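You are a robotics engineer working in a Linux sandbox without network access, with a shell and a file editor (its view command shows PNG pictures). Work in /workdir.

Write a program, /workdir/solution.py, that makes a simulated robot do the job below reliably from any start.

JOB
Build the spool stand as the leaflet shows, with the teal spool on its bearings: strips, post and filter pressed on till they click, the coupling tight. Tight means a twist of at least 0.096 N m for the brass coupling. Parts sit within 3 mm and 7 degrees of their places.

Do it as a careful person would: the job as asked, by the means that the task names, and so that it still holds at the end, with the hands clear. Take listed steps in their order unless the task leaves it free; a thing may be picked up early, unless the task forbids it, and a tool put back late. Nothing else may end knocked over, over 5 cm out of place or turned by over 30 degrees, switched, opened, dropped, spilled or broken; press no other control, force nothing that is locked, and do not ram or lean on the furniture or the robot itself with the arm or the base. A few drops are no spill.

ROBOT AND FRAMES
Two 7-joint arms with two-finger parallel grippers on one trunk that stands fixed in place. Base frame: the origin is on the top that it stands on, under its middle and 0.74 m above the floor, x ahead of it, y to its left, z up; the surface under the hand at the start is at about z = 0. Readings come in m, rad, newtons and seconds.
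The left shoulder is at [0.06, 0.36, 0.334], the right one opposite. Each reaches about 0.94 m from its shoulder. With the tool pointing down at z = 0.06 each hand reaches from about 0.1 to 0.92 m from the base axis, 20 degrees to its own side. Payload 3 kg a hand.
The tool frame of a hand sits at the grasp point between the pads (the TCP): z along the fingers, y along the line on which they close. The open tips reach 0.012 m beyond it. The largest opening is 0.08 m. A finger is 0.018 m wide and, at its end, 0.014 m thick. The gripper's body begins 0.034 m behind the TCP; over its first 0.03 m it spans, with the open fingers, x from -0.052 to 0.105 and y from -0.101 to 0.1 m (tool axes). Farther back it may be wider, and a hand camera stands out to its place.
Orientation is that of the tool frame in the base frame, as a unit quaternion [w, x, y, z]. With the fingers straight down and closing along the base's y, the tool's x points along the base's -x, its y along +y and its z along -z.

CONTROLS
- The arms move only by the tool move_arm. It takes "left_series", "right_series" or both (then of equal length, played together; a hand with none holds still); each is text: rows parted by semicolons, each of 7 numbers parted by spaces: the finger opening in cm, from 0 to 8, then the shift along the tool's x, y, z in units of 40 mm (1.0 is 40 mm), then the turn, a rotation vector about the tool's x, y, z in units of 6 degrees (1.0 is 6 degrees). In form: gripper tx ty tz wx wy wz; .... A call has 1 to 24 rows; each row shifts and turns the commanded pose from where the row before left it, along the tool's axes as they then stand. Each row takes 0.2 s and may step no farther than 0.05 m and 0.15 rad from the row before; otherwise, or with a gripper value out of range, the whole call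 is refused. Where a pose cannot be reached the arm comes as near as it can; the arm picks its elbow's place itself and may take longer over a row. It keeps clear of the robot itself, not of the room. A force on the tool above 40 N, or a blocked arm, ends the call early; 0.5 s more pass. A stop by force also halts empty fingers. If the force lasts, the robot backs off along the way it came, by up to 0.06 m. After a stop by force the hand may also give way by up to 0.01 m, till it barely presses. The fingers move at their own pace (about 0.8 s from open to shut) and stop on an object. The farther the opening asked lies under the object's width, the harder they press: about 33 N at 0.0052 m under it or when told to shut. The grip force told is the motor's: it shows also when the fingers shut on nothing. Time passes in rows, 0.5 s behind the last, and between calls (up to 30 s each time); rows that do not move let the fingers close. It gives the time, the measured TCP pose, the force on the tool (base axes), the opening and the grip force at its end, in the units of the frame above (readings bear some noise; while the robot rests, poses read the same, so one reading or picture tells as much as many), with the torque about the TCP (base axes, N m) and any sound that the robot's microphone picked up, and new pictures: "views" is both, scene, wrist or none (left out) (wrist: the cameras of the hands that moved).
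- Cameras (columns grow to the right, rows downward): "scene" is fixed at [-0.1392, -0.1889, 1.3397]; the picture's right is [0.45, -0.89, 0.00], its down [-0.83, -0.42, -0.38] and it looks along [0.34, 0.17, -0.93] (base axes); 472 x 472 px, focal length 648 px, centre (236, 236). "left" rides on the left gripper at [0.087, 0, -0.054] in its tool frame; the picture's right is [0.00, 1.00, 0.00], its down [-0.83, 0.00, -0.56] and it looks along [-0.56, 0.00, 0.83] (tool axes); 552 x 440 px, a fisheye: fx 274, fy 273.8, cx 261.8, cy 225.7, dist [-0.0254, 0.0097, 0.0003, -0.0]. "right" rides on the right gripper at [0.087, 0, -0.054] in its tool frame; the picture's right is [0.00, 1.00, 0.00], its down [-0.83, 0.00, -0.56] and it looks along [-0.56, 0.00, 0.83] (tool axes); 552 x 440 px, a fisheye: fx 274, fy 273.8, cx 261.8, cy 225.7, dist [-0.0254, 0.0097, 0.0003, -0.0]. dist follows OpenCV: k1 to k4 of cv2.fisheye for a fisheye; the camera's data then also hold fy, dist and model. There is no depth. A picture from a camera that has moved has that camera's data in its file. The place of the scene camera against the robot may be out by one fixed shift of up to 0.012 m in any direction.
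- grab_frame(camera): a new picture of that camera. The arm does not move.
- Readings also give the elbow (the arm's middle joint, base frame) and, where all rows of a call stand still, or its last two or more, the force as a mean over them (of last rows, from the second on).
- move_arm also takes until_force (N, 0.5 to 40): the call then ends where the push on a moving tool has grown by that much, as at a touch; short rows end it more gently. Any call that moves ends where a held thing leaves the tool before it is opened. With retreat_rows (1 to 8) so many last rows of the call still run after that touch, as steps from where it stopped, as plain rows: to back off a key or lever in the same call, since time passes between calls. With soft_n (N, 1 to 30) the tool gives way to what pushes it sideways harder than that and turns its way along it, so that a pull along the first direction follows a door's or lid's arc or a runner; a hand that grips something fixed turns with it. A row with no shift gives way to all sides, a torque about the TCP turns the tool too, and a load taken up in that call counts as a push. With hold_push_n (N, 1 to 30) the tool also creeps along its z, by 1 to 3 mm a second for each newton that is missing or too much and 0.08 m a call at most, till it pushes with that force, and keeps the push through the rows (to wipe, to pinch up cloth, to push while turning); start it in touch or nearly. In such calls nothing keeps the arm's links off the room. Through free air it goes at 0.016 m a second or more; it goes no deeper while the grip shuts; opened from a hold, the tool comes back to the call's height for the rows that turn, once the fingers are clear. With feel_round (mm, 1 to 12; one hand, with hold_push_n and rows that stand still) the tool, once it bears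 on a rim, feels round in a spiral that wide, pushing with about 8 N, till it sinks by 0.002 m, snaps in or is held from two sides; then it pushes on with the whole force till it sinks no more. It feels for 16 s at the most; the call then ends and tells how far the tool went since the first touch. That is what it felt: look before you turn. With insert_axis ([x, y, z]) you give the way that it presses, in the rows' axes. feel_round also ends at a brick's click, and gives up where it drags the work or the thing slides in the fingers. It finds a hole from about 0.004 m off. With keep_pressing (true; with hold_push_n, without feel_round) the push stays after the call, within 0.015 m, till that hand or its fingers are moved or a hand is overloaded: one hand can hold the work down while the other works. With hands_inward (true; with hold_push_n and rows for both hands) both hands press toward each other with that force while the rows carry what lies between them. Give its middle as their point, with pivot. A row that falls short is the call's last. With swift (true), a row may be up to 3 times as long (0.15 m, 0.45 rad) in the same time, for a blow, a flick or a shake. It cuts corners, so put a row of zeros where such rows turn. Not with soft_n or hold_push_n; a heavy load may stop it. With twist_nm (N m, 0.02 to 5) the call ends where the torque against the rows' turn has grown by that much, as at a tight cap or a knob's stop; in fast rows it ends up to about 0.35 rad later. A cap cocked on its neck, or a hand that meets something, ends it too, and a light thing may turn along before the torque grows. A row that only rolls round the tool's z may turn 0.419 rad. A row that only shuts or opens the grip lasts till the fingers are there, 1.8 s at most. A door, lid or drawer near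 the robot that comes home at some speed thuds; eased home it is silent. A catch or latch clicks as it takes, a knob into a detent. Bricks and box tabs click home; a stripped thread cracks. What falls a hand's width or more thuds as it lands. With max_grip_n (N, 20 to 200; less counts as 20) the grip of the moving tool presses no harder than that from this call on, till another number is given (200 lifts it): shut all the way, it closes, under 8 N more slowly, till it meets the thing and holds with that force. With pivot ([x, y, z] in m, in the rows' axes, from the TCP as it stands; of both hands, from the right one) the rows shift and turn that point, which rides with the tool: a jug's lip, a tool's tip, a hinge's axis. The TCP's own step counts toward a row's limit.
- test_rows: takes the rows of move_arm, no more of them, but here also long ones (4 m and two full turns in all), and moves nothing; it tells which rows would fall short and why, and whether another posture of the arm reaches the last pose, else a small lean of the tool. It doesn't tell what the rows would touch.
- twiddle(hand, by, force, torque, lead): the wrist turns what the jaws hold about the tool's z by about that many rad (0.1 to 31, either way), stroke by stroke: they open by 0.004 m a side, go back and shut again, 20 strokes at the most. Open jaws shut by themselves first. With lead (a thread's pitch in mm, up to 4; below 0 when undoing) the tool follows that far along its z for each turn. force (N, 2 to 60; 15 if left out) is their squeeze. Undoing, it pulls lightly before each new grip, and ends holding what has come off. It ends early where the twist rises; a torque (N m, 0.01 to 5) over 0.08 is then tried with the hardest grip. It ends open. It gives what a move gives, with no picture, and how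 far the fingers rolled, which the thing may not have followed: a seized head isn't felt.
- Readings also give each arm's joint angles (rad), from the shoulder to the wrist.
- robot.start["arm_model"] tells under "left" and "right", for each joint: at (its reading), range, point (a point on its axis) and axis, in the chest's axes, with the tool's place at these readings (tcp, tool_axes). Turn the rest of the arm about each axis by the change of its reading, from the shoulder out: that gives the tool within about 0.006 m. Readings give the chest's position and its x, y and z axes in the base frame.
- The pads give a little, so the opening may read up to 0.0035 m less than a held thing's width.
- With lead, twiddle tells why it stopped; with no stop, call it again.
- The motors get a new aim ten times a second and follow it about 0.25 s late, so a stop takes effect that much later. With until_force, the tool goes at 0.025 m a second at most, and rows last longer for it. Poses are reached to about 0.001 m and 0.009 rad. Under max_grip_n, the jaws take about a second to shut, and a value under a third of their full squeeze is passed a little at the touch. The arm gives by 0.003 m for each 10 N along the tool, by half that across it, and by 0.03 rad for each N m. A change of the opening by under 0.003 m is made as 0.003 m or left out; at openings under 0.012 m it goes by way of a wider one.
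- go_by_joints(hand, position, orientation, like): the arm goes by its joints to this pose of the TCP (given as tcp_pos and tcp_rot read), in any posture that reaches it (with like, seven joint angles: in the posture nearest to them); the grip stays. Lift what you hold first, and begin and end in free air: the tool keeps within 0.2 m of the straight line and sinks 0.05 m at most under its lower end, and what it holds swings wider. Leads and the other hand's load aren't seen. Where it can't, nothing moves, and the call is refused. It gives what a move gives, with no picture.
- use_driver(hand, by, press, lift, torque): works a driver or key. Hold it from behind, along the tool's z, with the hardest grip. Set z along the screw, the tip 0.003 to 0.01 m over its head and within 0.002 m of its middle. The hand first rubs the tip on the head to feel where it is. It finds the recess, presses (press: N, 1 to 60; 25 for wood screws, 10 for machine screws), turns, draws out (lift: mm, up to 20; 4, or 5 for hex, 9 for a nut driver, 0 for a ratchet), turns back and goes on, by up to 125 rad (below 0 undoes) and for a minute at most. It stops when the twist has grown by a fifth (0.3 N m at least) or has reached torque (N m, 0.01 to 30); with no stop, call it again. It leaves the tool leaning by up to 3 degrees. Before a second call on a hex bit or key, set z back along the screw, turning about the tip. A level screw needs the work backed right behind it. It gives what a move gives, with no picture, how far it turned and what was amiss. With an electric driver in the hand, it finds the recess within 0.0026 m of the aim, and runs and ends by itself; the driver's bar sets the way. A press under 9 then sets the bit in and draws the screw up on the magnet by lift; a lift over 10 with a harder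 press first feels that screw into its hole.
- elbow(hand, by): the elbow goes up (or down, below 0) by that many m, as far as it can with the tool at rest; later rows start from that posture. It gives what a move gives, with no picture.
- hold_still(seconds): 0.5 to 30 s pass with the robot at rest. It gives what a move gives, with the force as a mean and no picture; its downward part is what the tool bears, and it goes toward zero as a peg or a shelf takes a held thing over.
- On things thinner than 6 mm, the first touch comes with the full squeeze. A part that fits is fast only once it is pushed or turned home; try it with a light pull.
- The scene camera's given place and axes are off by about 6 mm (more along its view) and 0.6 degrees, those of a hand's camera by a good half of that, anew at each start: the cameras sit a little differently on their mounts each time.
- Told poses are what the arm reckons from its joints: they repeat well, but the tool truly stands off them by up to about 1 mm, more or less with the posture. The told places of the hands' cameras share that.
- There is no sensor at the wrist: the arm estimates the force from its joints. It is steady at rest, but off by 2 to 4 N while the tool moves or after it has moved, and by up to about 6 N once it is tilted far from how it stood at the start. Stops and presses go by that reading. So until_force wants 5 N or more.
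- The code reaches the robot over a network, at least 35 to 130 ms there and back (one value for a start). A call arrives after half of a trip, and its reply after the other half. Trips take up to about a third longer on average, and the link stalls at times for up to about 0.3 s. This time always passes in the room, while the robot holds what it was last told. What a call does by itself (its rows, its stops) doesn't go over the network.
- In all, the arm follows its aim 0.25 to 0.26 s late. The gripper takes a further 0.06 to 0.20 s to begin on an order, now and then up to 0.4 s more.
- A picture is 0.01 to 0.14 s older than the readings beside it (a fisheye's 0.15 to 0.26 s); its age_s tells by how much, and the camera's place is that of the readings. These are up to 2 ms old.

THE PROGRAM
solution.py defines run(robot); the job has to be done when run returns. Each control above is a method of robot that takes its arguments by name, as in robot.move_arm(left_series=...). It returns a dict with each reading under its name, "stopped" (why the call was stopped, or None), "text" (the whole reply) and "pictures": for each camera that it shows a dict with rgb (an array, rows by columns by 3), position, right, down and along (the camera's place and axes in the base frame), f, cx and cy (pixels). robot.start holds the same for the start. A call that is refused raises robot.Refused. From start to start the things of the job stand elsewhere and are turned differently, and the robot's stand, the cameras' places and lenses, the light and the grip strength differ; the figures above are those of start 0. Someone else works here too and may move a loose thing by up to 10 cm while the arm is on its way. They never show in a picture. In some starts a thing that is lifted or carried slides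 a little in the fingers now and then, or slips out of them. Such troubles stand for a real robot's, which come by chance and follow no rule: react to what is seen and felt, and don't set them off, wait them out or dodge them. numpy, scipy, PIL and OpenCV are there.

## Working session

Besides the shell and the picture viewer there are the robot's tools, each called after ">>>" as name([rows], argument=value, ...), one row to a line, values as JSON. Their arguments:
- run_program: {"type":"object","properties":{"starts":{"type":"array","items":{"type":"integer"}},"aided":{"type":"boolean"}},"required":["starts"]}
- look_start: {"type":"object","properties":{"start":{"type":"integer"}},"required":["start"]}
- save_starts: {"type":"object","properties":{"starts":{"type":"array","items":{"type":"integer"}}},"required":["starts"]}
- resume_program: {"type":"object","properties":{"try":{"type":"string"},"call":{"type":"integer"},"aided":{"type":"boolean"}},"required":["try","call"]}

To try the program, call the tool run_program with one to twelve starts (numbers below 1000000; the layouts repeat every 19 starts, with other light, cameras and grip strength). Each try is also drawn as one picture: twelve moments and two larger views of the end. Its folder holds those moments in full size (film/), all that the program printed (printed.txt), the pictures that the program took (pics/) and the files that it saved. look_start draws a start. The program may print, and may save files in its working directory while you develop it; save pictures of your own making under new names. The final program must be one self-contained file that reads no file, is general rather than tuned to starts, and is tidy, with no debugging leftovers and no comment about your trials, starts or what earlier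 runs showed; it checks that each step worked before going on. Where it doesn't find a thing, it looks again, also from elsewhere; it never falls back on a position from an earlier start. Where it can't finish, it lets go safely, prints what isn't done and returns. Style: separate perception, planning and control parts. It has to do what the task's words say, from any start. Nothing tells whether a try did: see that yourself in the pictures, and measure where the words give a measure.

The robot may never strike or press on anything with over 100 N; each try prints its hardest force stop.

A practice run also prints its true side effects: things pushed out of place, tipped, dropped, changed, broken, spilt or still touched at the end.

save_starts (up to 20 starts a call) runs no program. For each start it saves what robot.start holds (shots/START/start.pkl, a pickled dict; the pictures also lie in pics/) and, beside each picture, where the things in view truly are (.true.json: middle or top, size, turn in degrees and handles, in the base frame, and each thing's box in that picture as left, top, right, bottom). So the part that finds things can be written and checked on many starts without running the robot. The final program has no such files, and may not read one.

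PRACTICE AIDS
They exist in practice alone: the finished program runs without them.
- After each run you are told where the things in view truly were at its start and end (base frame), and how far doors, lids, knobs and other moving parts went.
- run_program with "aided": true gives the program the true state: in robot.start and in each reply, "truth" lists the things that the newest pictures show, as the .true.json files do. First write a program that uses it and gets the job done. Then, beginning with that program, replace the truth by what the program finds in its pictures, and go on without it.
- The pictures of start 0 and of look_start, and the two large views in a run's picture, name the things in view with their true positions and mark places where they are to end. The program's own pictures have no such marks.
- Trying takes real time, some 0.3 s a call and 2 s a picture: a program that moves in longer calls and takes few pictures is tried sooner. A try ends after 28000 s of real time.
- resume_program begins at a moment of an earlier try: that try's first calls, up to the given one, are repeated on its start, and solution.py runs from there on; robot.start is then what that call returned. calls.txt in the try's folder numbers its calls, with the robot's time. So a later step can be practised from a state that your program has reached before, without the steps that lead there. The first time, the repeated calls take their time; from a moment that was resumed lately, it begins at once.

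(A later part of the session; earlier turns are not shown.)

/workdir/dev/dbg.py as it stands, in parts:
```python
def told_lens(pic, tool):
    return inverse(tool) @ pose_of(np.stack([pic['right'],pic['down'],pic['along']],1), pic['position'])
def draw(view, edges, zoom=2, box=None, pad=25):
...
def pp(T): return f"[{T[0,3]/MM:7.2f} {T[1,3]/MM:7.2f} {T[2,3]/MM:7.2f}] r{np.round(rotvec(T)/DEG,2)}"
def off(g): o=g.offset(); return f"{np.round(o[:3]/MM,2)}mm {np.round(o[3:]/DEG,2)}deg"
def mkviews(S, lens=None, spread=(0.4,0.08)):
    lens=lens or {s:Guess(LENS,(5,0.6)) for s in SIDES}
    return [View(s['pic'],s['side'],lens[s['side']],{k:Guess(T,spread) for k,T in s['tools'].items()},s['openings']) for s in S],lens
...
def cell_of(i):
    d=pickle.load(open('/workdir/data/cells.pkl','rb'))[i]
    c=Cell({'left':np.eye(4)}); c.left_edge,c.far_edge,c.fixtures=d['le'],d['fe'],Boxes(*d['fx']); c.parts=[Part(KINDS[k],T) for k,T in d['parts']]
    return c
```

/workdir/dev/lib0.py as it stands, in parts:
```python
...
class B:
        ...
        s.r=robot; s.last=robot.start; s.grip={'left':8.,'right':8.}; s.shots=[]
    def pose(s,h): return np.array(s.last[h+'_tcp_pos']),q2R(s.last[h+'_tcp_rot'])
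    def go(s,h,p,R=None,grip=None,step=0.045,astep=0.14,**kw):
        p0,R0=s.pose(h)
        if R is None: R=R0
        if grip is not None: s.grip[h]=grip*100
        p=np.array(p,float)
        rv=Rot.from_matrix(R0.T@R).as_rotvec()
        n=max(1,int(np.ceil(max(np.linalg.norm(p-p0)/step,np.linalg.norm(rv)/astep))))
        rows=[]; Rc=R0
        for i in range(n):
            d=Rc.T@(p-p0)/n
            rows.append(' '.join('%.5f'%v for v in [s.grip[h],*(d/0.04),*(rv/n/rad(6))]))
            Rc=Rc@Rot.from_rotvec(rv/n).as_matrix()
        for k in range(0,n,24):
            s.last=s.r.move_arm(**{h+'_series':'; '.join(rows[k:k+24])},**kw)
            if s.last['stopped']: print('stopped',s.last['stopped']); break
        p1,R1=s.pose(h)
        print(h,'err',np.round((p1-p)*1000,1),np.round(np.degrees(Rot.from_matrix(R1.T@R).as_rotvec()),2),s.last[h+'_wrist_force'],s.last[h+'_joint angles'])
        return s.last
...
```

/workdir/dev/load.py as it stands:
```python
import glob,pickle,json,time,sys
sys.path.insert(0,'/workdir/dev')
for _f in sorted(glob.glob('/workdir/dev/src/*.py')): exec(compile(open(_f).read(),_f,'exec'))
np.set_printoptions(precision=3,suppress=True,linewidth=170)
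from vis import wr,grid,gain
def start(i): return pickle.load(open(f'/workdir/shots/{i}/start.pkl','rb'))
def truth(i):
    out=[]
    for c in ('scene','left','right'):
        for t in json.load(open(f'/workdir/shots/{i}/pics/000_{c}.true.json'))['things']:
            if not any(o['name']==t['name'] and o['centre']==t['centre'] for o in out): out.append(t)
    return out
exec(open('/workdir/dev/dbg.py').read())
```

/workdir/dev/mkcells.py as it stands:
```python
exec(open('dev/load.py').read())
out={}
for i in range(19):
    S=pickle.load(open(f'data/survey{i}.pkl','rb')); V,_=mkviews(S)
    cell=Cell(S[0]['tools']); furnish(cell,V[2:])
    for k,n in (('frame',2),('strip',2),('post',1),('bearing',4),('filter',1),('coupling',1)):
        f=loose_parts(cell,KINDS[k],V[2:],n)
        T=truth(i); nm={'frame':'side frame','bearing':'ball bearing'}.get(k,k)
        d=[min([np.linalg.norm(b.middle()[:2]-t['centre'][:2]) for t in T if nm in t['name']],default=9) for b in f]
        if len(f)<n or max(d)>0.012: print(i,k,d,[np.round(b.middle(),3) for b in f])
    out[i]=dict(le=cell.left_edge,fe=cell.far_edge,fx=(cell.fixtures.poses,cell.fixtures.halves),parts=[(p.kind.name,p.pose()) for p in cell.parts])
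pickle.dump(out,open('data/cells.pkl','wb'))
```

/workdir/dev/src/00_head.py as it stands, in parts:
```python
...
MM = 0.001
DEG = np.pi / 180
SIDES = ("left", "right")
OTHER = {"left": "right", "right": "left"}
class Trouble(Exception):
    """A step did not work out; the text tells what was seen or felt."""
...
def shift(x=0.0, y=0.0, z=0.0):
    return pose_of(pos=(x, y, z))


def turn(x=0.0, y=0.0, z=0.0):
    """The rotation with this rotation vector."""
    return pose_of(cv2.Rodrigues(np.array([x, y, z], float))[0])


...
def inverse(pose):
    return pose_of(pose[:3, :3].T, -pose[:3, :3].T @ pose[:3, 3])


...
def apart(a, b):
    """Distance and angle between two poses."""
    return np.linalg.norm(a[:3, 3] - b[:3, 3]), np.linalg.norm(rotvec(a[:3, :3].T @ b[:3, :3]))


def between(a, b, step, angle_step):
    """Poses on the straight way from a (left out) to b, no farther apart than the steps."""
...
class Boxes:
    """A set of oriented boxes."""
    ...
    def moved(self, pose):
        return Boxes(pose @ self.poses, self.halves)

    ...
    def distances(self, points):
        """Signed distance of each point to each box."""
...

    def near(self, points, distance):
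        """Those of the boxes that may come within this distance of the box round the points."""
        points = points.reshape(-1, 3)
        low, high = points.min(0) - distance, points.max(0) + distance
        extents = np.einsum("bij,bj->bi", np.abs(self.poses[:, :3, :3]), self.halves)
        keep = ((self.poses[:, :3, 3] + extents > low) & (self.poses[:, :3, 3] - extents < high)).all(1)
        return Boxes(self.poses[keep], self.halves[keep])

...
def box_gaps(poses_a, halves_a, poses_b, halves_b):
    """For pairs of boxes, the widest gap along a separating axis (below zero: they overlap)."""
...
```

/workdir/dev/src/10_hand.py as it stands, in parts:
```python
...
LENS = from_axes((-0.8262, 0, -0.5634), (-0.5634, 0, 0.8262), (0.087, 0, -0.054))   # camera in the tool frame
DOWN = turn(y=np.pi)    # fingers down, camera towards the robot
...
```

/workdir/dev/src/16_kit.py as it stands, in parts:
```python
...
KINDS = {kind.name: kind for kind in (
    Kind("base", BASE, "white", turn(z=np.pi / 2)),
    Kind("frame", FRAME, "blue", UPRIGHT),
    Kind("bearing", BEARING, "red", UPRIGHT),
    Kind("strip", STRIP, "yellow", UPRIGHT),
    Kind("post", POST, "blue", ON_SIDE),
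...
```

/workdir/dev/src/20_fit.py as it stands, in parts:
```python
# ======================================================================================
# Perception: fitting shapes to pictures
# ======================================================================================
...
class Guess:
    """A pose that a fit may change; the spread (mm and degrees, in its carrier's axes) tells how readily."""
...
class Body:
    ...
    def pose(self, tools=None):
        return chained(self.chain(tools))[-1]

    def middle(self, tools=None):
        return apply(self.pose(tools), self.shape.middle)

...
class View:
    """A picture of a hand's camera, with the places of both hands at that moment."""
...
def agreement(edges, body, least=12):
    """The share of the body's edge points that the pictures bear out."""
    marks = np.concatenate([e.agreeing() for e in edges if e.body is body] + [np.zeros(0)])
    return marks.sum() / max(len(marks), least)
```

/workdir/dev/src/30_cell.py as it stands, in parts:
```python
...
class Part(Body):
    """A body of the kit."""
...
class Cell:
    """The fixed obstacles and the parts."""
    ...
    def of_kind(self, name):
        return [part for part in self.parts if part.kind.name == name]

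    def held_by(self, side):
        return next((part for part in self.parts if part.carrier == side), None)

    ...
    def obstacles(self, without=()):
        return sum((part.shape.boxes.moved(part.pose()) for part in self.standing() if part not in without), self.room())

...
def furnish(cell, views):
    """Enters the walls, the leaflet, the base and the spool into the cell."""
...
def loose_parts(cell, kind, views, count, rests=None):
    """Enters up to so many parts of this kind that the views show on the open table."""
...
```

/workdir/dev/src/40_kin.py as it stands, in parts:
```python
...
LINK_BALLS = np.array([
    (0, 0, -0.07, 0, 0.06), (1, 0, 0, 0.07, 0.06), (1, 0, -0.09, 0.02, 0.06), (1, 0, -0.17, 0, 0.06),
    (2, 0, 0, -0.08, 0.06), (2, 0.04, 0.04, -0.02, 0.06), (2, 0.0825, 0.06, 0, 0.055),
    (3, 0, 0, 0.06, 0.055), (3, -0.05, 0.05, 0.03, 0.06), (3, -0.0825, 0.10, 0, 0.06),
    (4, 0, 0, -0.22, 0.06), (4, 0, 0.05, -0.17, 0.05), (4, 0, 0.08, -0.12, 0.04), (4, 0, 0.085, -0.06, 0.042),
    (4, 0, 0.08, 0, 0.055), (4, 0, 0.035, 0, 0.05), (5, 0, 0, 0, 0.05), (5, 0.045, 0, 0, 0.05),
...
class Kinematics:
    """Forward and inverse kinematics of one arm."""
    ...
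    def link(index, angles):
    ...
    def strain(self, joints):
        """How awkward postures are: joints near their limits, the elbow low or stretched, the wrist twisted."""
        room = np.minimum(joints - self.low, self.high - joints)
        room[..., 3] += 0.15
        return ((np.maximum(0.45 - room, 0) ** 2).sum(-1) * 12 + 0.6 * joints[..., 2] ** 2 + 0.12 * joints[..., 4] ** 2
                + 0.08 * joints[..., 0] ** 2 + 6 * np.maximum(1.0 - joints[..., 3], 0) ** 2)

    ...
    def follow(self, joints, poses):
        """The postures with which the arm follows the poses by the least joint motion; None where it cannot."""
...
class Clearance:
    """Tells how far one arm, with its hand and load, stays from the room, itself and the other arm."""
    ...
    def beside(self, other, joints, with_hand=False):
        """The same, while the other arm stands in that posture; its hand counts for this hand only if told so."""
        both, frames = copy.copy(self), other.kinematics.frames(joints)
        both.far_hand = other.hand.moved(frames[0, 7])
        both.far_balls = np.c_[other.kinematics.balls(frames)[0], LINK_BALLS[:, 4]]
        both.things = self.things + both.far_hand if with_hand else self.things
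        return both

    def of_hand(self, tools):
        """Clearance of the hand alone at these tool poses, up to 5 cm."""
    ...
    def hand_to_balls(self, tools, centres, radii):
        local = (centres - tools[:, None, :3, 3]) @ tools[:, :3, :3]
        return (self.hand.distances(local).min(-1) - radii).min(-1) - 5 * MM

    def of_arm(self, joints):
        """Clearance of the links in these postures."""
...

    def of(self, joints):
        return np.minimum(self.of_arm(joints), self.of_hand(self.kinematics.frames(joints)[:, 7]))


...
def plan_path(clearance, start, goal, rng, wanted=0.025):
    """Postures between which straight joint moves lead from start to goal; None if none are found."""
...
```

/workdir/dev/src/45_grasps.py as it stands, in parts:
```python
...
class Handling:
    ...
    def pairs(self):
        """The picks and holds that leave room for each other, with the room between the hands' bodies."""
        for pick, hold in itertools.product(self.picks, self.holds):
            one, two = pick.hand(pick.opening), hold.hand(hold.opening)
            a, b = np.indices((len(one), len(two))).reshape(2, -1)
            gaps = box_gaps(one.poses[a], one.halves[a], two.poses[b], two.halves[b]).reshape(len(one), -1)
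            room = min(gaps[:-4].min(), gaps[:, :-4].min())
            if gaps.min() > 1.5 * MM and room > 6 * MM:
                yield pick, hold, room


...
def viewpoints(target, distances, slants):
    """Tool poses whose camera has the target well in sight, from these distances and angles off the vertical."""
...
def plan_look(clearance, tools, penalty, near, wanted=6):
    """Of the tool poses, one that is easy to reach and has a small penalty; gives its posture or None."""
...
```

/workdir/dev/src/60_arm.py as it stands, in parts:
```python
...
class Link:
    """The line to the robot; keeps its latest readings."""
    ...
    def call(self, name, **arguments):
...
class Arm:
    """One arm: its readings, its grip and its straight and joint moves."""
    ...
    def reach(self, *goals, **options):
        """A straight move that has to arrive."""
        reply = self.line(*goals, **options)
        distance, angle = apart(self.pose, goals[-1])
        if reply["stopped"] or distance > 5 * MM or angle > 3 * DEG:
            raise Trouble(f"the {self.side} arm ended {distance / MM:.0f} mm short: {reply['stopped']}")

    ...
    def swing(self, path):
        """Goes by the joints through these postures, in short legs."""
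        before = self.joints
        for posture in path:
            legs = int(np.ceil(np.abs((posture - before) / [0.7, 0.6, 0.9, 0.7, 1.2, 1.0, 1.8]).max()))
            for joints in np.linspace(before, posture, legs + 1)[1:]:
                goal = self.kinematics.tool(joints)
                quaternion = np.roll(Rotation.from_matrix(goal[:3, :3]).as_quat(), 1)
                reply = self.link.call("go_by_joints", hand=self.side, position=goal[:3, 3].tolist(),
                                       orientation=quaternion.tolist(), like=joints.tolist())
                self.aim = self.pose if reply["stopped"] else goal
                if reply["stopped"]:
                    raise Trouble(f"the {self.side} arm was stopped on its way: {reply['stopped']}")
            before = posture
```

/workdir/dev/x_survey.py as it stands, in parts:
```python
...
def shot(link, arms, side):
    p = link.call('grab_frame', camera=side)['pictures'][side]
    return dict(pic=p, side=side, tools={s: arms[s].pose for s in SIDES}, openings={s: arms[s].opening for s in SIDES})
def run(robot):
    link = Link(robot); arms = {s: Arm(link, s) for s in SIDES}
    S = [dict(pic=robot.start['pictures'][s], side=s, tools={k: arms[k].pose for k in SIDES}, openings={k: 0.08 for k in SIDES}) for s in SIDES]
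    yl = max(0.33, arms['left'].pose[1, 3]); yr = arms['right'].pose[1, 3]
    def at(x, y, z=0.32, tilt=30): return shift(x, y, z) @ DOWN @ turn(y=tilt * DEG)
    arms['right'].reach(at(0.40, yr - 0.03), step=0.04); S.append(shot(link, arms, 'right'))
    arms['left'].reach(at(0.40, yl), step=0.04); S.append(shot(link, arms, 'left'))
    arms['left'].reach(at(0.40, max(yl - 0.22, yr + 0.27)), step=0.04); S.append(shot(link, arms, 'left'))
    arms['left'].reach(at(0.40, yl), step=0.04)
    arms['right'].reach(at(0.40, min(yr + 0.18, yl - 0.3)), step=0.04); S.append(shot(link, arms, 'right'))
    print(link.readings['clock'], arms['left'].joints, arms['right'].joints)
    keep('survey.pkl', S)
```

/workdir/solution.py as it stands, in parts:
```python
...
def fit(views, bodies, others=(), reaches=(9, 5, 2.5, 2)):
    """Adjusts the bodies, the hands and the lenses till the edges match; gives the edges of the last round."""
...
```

```bash
cd /workdir
cat > dev/src/65_crew.py <<'E'
# ======================================================================================
# Control: both arms in the cell
# ======================================================================================

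class Crew:
    """Both arms and their cameras, with what is known of the cell."""

    def __init__(self, robot):
        self.link = Link(robot)
        self.arms = {side: Arm(self.link, side) for side in SIDES}
        self.kinematics = {side: arm.kinematics for side, arm in self.arms.items()}
        self.lenses = {side: Guess(LENS, (5, 0.6)) for side in SIDES}
        self.cell = Cell({side: arm.pose for side, arm in self.arms.items()})
        self.rng = np.random.default_rng(0)

    def tools(self, trusted=None):
        """Where the hands are told to be; a fit leaves the trusted one there and takes all else from it."""
        return {side: Guess(arm.pose, (0, 0) if side == trusted else (0.8, 0.15) if trusted else (0.4, 0.08))
                for side, arm in self.arms.items()}

    def look(self, *sides, trusted=None):
        tools, openings = self.tools(trusted), {side: arm.opening for side, arm in self.arms.items()}
        return [View(self.link.call("grab_frame", camera=side)["pictures"][side], side, self.lenses[side], tools, openings)
                for side in sides]

    def clearance(self, side, opening=None, without=(), loaded=True):
        """The clearance of an arm as if the other were not there."""
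        part = self.cell.held_by(side)
        load = part.shape.boxes.moved(part.place.pose) if part and loaded else Boxes()
        return Clearance(self.kinematics[side], opening or self.arms[side].opening, self.cell.obstacles(without), load)

    def clearance_now(self, side, **options):
        """The clearance of an arm with the other where it stands."""
        other = OTHER[side]
        return self.clearance(side, **options).beside(self.clearance(other), self.arms[other].joints, with_hand=True)

    def make_way(self, side, postures, wanted=0.035):
        """Takes this arm away from where the other one is going to be in these postures."""
        own, other = self.clearance(side), self.clearance(OTHER[side])
        nothing = Clearance(own.kinematics, self.arms[side].opening, Boxes())
        nothing.hand = own.hand
        tests = [nothing.beside(other, posture, with_hand=True) for posture in postures]
        joints = self.arms[side].joints

        def is_clear(posture):
            return all(test.from_other_arm(posture) > wanted for test in tests)

        if is_clear(joints):
            return
        options = []
        for _ in range(400):
            place = self.rng.uniform((0.25, -0.25, 0.18), (0.55, 0.2, 0.45)) * (1, np.sign(own.kinematics.shoulder[1]), 1)
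            tool = shift(*place + (0, own.kinematics.shoulder[1], 0)) @ turn(z=self.rng.uniform(-2, 2)) @ DOWN
            options += list(own.kinematics.postures(tool @ turn(y=self.rng.uniform(0, 0.5)), 0.3)[:1])
        options = np.array(options)
        now = self.clearance_now(side)
        for posture in options[np.argsort(own.kinematics.strain(options) + np.linalg.norm(options - joints, axis=1))]:
            path = is_clear(posture) and now.of(posture)[0] > 0.03 and plan_path(now, joints, posture, self.rng)
            if path:
                return self.arms[side].swing(path)
        raise Trouble(f"the {side} arm finds no place to wait")

    def travel(self, side, posture, then=(), make_way=True):
        """Brings an arm to a posture, with room to go on through the tool poses that follow."""
        arm = self.arms[side]
        way = [p for a, b in zip((arm.kinematics.tool(posture), *then), then) for p in between(a, b, 0.03, 0.15)]
        onward = arm.kinematics.follow(posture, way) if way else None
        postures = [posture] + ([] if onward is None else list(onward))
        for keep_off in (postures, postures + list(np.linspace(arm.joints, posture, 8)[1:])):
            if make_way:
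                self.make_way(OTHER[side], keep_off)
            path = plan_path(self.clearance_now(side), arm.joints, posture, self.rng)
            if path:
                return arm.swing(path)
        raise Trouble(f"the {side} arm finds no free way")

    def go_and_look(self, side, target, distances, slants, penalty=lambda tool: 0, make_way=True):
        """Takes a camera to where it has the target in sight; tells whether there is such a place."""
        clearance = self.clearance(side) if make_way else self.clearance_now(side)
        posture = plan_look(clearance, viewpoints(target, distances, slants), penalty, self.arms[side].joints)
        if posture is not None:
            self.travel(side, posture, make_way=make_way)
        return posture is not None


def survey(crew):
    """Pictures of the whole table from above, two with each hand."""
    def overhead(side, y):
        crew.arms[side].reach(shift(0.4, y, 0.32) @ DOWN @ turn(y=30 * DEG), step=0.04)
        return crew.look(side)[0]

    left, right = max(0.33, crew.arms["left"].pose[1, 3]), crew.arms["right"].pose[1, 3]
    views = [overhead("right", right - 0.03), overhead("left", max(left - 0.22, right + 0.27)), overhead("left", left)]
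    return views + [overhead("right", min(right + 0.18, left - 0.3))]


def calibrate(crew, views):
    """Finds how each camera sits on its hand, by looking at the base from several sides."""
    base = crew.cell.of_kind("base")[0]
    for side in SIDES:
        seen_from = []
        for slants in ((5, 20), (35, 45), (25, 40)):
            def sameness(tool):
                return sum(3 * max(0, 1.6 - apart(tool, other)[1]) for other in seen_from)

            if crew.go_and_look(side, base.middle(), (0.15, 0.2, 0.27), slants, lambda tool: sameness(tool) + 8 * tool[2, 3]):
                seen_from.append(crew.arms[side].pose)
                views = views + crew.look(side)
    fit(views, [base], crew.cell.parts, (20, 14, 8, 4))
    edges = fit(views, [part for part in crew.cell.parts if part.kind.name in ("base", "frame", "strip")], crew.cell.parts)
    if agreement(edges, base) < 0.7:
        raise Trouble("the pictures of the base do not agree")
    for lens in crew.lenses.values():
        lens.prior, lens.spread = lens.pose, lens.spread * 1e-4
    return views


def take_stock(crew):
    """Finds the room's walls and all parts of the kit."""
    views = survey(crew)
    furnish(crew.cell, views)
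    for name in ("frame", "strip"):
        loose_parts(crew.cell, KINDS[name], views, 2)
    views = calibrate(crew, views)
    for name, count in (("post", 1), ("bearing", 4), ("filter", 1), ("coupling", 1)):
        loose_parts(crew.cell, KINDS[name], views, count)
    return views


E
python3 - <<'E'
p='/workdir/dev/src/40_kin.py'
s=open(p).read()
s=s.replace('''    def of(self, joints):''','''    def from_other_arm(self, joints):
        """How far the arm and its hand stay from the other arm and its hand."""
        frames = self.kinematics.frames(joints)
        balls, hand = self.kinematics.balls(frames)[0], self.hand.moved(frames[0, 7])
        pairs = np.linalg.norm(balls[:, None] - self.far_balls[:, :3], axis=-1) - LINK_BALLS[:, 4:] - self.far_balls[:, 3]
        return min(pairs.min(), (self.far_hand.distances(balls) - LINK_BALLS[:, 4:]).min(), hand.gaps(self.far_hand).min(),
                   (hand.distances(self.far_balls[:, :3]) - self.far_balls[:, 3:]).min())

    def of(self, joints):''')
open(p,'w').write(s)
p='/workdir/dev/src/00_head.py'
s=open(p).read()
s=s.replace('''    def near(self''','''    def gaps(self, other):
        """The gap between each of these boxes and each of the others."""
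        a, b = np.indices((len(self), len(other))).reshape(2, -1)
        return box_gaps(self.poses[a], self.halves[a], other.poses[b], other.halves[b]).reshape(len(self), len(other))

    def near(self''')
open(p,'w').write(s)
p='/workdir/dev/src/45_grasps.py'
s=open(p).read()
s=s.replace('''            one, two = pick.hand(pick.opening), hold.hand(hold.opening)
            a, b = np.indices((len(one), len(two))).reshape(2, -1)
            gaps = box_gaps(one.poses[a], one.halves[a], two.poses[b], two.halves[b]).reshape(len(one), -1)
''','''            gaps = pick.hand(pick.opening).gaps(hold.hand(hold.opening))
''')
open(p,'w').write(s)
p='/workdir/dev/src/65_crew.py'
s=open(p).read()
s=s.replace('''        nothing = Clearance(own.kinematics, self.arms[side].opening, Boxes())
        nothing.hand = own.hand
        tests = [nothing.beside(other, posture, with_hand=True) for posture in postures]
''','''        tests = [own.beside(other, posture) for posture in postures]
''')
open(p,'w').write(s)
E
cat > dev/harness.py <<'E'
# ---- dev harness ----
import pickle, time, os, traceback
np.set_printoptions(precision=3, suppress=True, linewidth=170)
_log = None
CALLS = [0]
def log(*a):
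    global _log
    if _log is None: _log = open('log.txt', 'w')
    print(f"[{CALLS[0]}]", *a, file=_log, flush=True)
exec(open('/workdir/dev/dbg.py').read())
_call = Link.call
def _logged(self, name, **kw):
    try:
        r = _call(self, name, **kw)
    except Trouble as t:
        CALLS[0] += 1; log('REFUSED', name, t); raise
    CALLS[0] += 1
    if name != 'grab_frame':
        sd = kw.get('hand') or ('left' if 'left_series' in kw else 'right')
        extra = [l for l in r['text'].split('\n') if l and not l.startswith(('left_', 'right_', 'clock', 'chest', 'truth'))]
        opts = {k: v for k, v in kw.items() if k not in ('left_series', 'right_series', 'position', 'orientation', 'like', 'hand')}
        miss = np.abs(np.array(r[sd + '_joint angles']) - kw['like']).max() if 'like' in kw else 0
        log(f"  t={r['clock']:.1f}", name[:4], sd[0], np.round(np.array(r[sd + '_tcp_pos']) / MM, 1), 'F', np.round(r[sd + '_wrist_force'], 1), f"w{r[sd + '_gripper_width'] / MM:.1f} g{r[sd + '_grasp_force']:.0f}", opts or '', f"miss{miss:.2f}" if miss > 0.1 else '', r['stopped'] or '', *extra)
    return r
Link.call = _logged
_look = Crew.look
def _looked(self, *sides, **kw):
    V = _look(self, *sides, **kw)
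    for v in V:
        v.tag = f"{CALLS[0]:04d}_{v.side}"
    return V
Crew.look = _looked
_View = View.__init__
def _vinit(self, picture, *a):
    _View(self, picture, *a); self.picture = picture
View.__init__ = _vinit
def dump_views(name, V, crew):
    pickle.dump(dict(S=[dict(pic=v.picture, side=v.side, tools={s: t.prior for s, t in v.tools.items()}, openings=v.openings) for v in V], state=state_of(crew)), open(name + '.pkl', 'wb'))
def save_im(name, im): cv2.imwrite(name + '.png', np.ascontiguousarray(im[..., ::-1]))
def state_of(crew):
    c = crew.cell
    return dict(le=c.left_edge, fe=c.far_edge, fx=(c.fixtures.poses, c.fixtures.halves), calls=CALLS[0],
                parts=[(p.kind.name, c.parts.index(p.carrier) if isinstance(p.carrier, Body) else p.carrier, p.place.pose, p.place.spread) for p in c.parts],
                lenses={s: (l.pose, l.spread) for s, l in crew.lenses.items()}, arms={s: (a.aim, a.grip) for s, a in crew.arms.items()},
                readings={k: v for k, v in crew.link.readings.items() if k not in ('pictures', 'truth')})
def checkpoint(crew, name):
    pickle.dump(state_of(crew), open(f'ck_{name}.pkl', 'wb')); log('CHECKPOINT', name); print('ck', name, CALLS[0])
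def restored(robot, path):
    d = pickle.load(open(path, 'rb'))
    robot_start = dict(d['readings']); robot_start.update(robot.start)
    class R:
        start = robot_start
        def __getattr__(self, k): return getattr(robot, k)
    crew = Crew(R()); restore_state(crew, d); CALLS[0] = d['calls']
    for s, (aim, grip) in d['arms'].items(): crew.arms[s].aim, crew.arms[s].grip = aim, grip
    return crew
E
cat >> dev/dbg.py <<'E'
def restore_state(crew, d):
    c = crew.cell
    c.left_edge, c.far_edge, c.fixtures = d['le'], d['fe'], Boxes(*d['fx'])
    c.parts = [Part(KINDS[k], T) for k, _, T, _ in d['parts']]
    for p, (_, car, T, sp) in zip(c.parts, d['parts']):
        p.carrier = c.parts[car] if isinstance(car, int) else car; p.place.spread = sp
    for s, (T, sp) in d['lenses'].items(): crew.lenses[s] = Guess(T, (0, 0)); crew.lenses[s].spread = sp
def load_views(path, spread=(0.4,0.08)):
    d = pickle.load(open(path, 'rb'))
    class C: pass
    crew = C(); crew.cell = Cell({'left': np.eye(4)}); crew.lenses = {}
    restore_state(crew, d['state'])
    return crew, mkviews(d['S'], crew.lenses, spread)[0]
E
cat > dev/x1.py <<'E'
def run(robot):
    crew = Crew(robot)
    try:
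        V = take_stock(crew)
        dump_views('stock', V, crew)
        for s in SIDES: log('lens', s, pp(inverse(LENS) @ crew.lenses[s].pose))
        for v in V: log(v.tag, off(v.tools[v.side]))
        for p in crew.cell.parts: log(p.kind.name, np.round(p.middle() / MM, 1))
        checkpoint(crew, 'stock')
    except Exception:
        log(traceback.format_exc()); print('failed')
E
python3 dev/build.py dev/harness.py dev/x1.py
```

```text
(no output)
```

>>> run_program(starts=[15], aided=true)

```text
start 15: the program ran to its end; ended at 15 s after 9 calls; force stops 0; side effects: none; picture: runs/010_start15/film.png
truly, at the start (base frame, m): white stand base middle [0.246, 0.004, 0.007], turned 96.0 degrees; blue side frame middle [0.435, -0.091, 0.012], turned -44.0 degrees; blue side frame middle [0.308, 0.157, 0.012], turned -87.0 degrees; ball bearing middle [0.189, -0.129, 0.015], turned -73.0 degrees; ball bearing middle [0.229, -0.117, 0.015], turned -73.0 degrees; ball bearing middle [0.27, -0.105, 0.015], turned -73.0 degrees; ball bearing middle [0.31, -0.093, 0.015], turned -73.0 degrees; teal filament spool middle [0.333, -0.261, 0.084], turned -10.0 degrees; yellow cover strip middle [0.381, 0.131, 0.005], turned -88.0 degrees; yellow cover strip middle [0.467, 0.1, 0.005], turned -76.0 degrees; blue guide post middle [0.238, 0.302, 0.01], turned -96.0 degrees; brass coupling middle [0.461, 0.241, 0.009], turned 46.0 degrees; pink dust filter middle [0.23, 0.144, 0.011], turned 8.0 degrees; leaflet middle [0.62, -0.055, 0.133], turned -91.0 degrees; blue radio module middle [0.425, -0.395, 0.007], turned -90.0 degrees; green motor driver middle [0.415, -0.45, 0.011], turned -90.0 degrees
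truly, at the end (base frame, m): white stand base middle [0.246, 0.004, 0.007], turned 96.0 degrees; blue side frame middle [0.435, -0.091, 0.012], turned -44.0 degrees; blue side frame middle [0.308, 0.157, 0.012], turned -87.0 degrees; ball bearing middle [0.189, -0.129, 0.015], turned -73.0 degrees; ball bearing middle [0.229, -0.117, 0.015], turned -73.0 degrees; ball bearing middle [0.27, -0.105, 0.015], turned -73.0 degrees; ball bearing middle [0.31, -0.093, 0.015], turned -73.0 degrees; teal filament spool middle [0.333, -0.261, 0.084], turned -10.0 degrees; yellow cover strip middle [0.381, 0.131, 0.005], turned -88.0 degrees; yellow cover strip middle [0.467, 0.1, 0.005], turned -76.0 degrees; blue guide post middle [0.238, 0.302, 0.01], turned -96.0 degrees; brass coupling middle [0.461, 0.241, 0.009], turned 46.0 degrees; pink dust filter middle [0.23, 0.144, 0.011], turned 8.0 degrees; leaflet middle [0.62, -0.055, 0.133], turned -91.0 degrees; grey spool chock middle [0.333, -0.261, 0.011], turned -100.0 degrees; blue radio module middle [0.425, -0.395, 0.007], turned -90.0 degrees
failed
```

```bash
cd /workdir && d=$(ls -d runs/* | tail -1); cat $d/log.txt | cut -c1-220; tail -3 $d/calls.txt | cut -c1-150
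```

```text
[1]   t=1.9 move r [ 400.4 -282.9  320.4] F [1.3 1.9 0.4] w79.9 g0    right joints allow a turn about the tool's z of: [1.92, -3.84]
[3]   t=3.8 move l [399.9 110.4 320.2] F [-0.2  1.1 -2.1] w79.9 g0    left joints allow a turn about the tool's z of: [4.014, -1.571]
[5]   t=5.9 move l [399.9 331.  319.9] F [-0.6  0.1 -0.1] w79.9 g0    left joints allow a turn about the tool's z of: [3.84, -2.094]
[7]   t=7.8 move r [400.  -71.7 320.2] F [ 1.7  1.2 -0.7] w79.9 g0    right joints allow a turn about the tool's z of: [1.571, -4.014]
[9]   t=14.8 go_b r [ 423.8 -197.7  398.5] F [0.9 1.5 0.3] w79.9 g0   
[9] Traceback (most recent call last):
  File "solution.py", line 1507, in run
    V = take_stock(crew)
  File "solution.py", line 1440, in take_stock
    views = calibrate(crew, views)
  File "solution.py", line 1422, in calibrate
    if crew.go_and_look(side, base.middle(), (0.15, 0.2, 0.27), slants, lambda tool: sameness(tool) + 8 * tool[2, 3]):
       ~~~~~~~~~~~~~~~~^^^^^^^^^^^^^^^^^^^^^^^^^^^^^^^^^^^^^^^^^^^^^^^^^^^^^^^^^^^^^^^^^^^^^^^^^^^^^^^^^^^^^^^^^^^^^^
  File "solution.py", line 1398, in go_and_look
    self.travel(side, posture, make_way=make_way)
    ~~~~~~~~~~~^^^^^^^^^^^^^^^^^^^^^^^^^^^^^^^^^^
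  File "solution.py", line 1391, in travel
    raise Trouble(f"the {side} arm finds no free way")
<run_path>.Trouble: the left arm finds no free way

7 7.8 s move_arm
8 7.9 s grab_frame
9 14.8 s go_by_joints
```

```bash
cd /workdir && python3 - <<'E'
p='dev/harness.py'
s=open(p).read()
s=s.replace("if l and not l.startswith(('left_', 'right_', 'clock', 'chest', 'truth'))]","if l and not l.startswith(('left_', 'right_', 'clock', 'chest', 'truth')) and 'joints allow' not in l]")
open(p,'w').write(s)
exec(open('dev/load.py').read())
s=start(15); K={k:Kinematics(k,s) for k in SIDES}; c=cell_of(15); base=c.of_kind('base')[0]
ql=np.array([0.058,-0.276,0.01,2.363,0.037,1.576,0.058])
qr=K['right'].postures(shift(.4238,-.1977,.3985)@DOWN)[0]
C=Clearance(K['left'],0.08,c.obstacles()); 
q=plan_look(C,viewpoints(base.middle(),(0.15,0.2,0.27),(5,20)),lambda t:8*t[2,3],ql); print(q,pp(K['left'].tool(q)))
C2=C.beside(Clearance(K['right'],0.08,c.obstacles()),qr,True)
P=np.linspace(ql,q,10); print(C2.of_arm(P),C2.of_hand(K['left'].frames(P)[:,7]))
fr=K['left'].frames(ql); b=K['left'].balls(fr)
print(C.hand_to_balls(fr[:,7],b[:,:12],LINK_BALLS[:12,4]), C.things.distances(b).min(-1)-LINK_BALLS[:,4])
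E
```

```text
[0.869 0.363 0.168 2.379 0.135 0.888 0.232] [ 239.31    4.42   58.04] r[ -52.05 -143.01  -13.46]
[0.024 0.025 0.026 0.028 0.03  0.033 0.036 0.04  0.044 0.049] [0.05  0.05  0.05  0.05  0.05  0.05  0.05  0.05  0.05  0.029]
[0.136] [[0.179 0.039 0.088 0.106 0.105 0.067 0.055 0.174 0.144 0.118 0.122 0.085 0.068 0.064 0.06  0.109 0.144 0.147 0.119 0.149 0.153 0.152 0.192]]
```

```bash
cd /workdir; wc -l dev/src/*.py dev/*.py; ls runs
```

```text
  160 dev/src/00_head.py
   27 dev/src/10_hand.py
   85 dev/src/15_shapes.py
   67 dev/src/16_kit.py
  243 dev/src/20_fit.py
  102 dev/src/25_find.py
   81 dev/src/30_cell.py
  261 dev/src/40_kin.py
  185 dev/src/45_grasps.py
  107 dev/src/60_arm.py
  127 dev/src/65_crew.py
    4 dev/build.py
   41 dev/dbg.py
   56 dev/harness.py
   21 dev/kin0.py
   47 dev/lib0.py
   13 dev/load.py
   12 dev/mkcells.py
   19 dev/t_find.py
   31 dev/t_fit.py
   19 dev/t_plan.py
   27 dev/vis.py
   11 dev/x1.py
   17 dev/x_survey.py
 1763 total
002_start3
003_start3
004_start3
005_start18
006_start17
007_start17
008_start0
008_start1
008_start2
008_start3
008_start4
008_start5
008_start6
008_start7
008_start8
008_start9
009_start10
009_start11
009_start12
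009_start13
009_start14
009_start15
009_start16
009_start17
009_start18
010_start15
```

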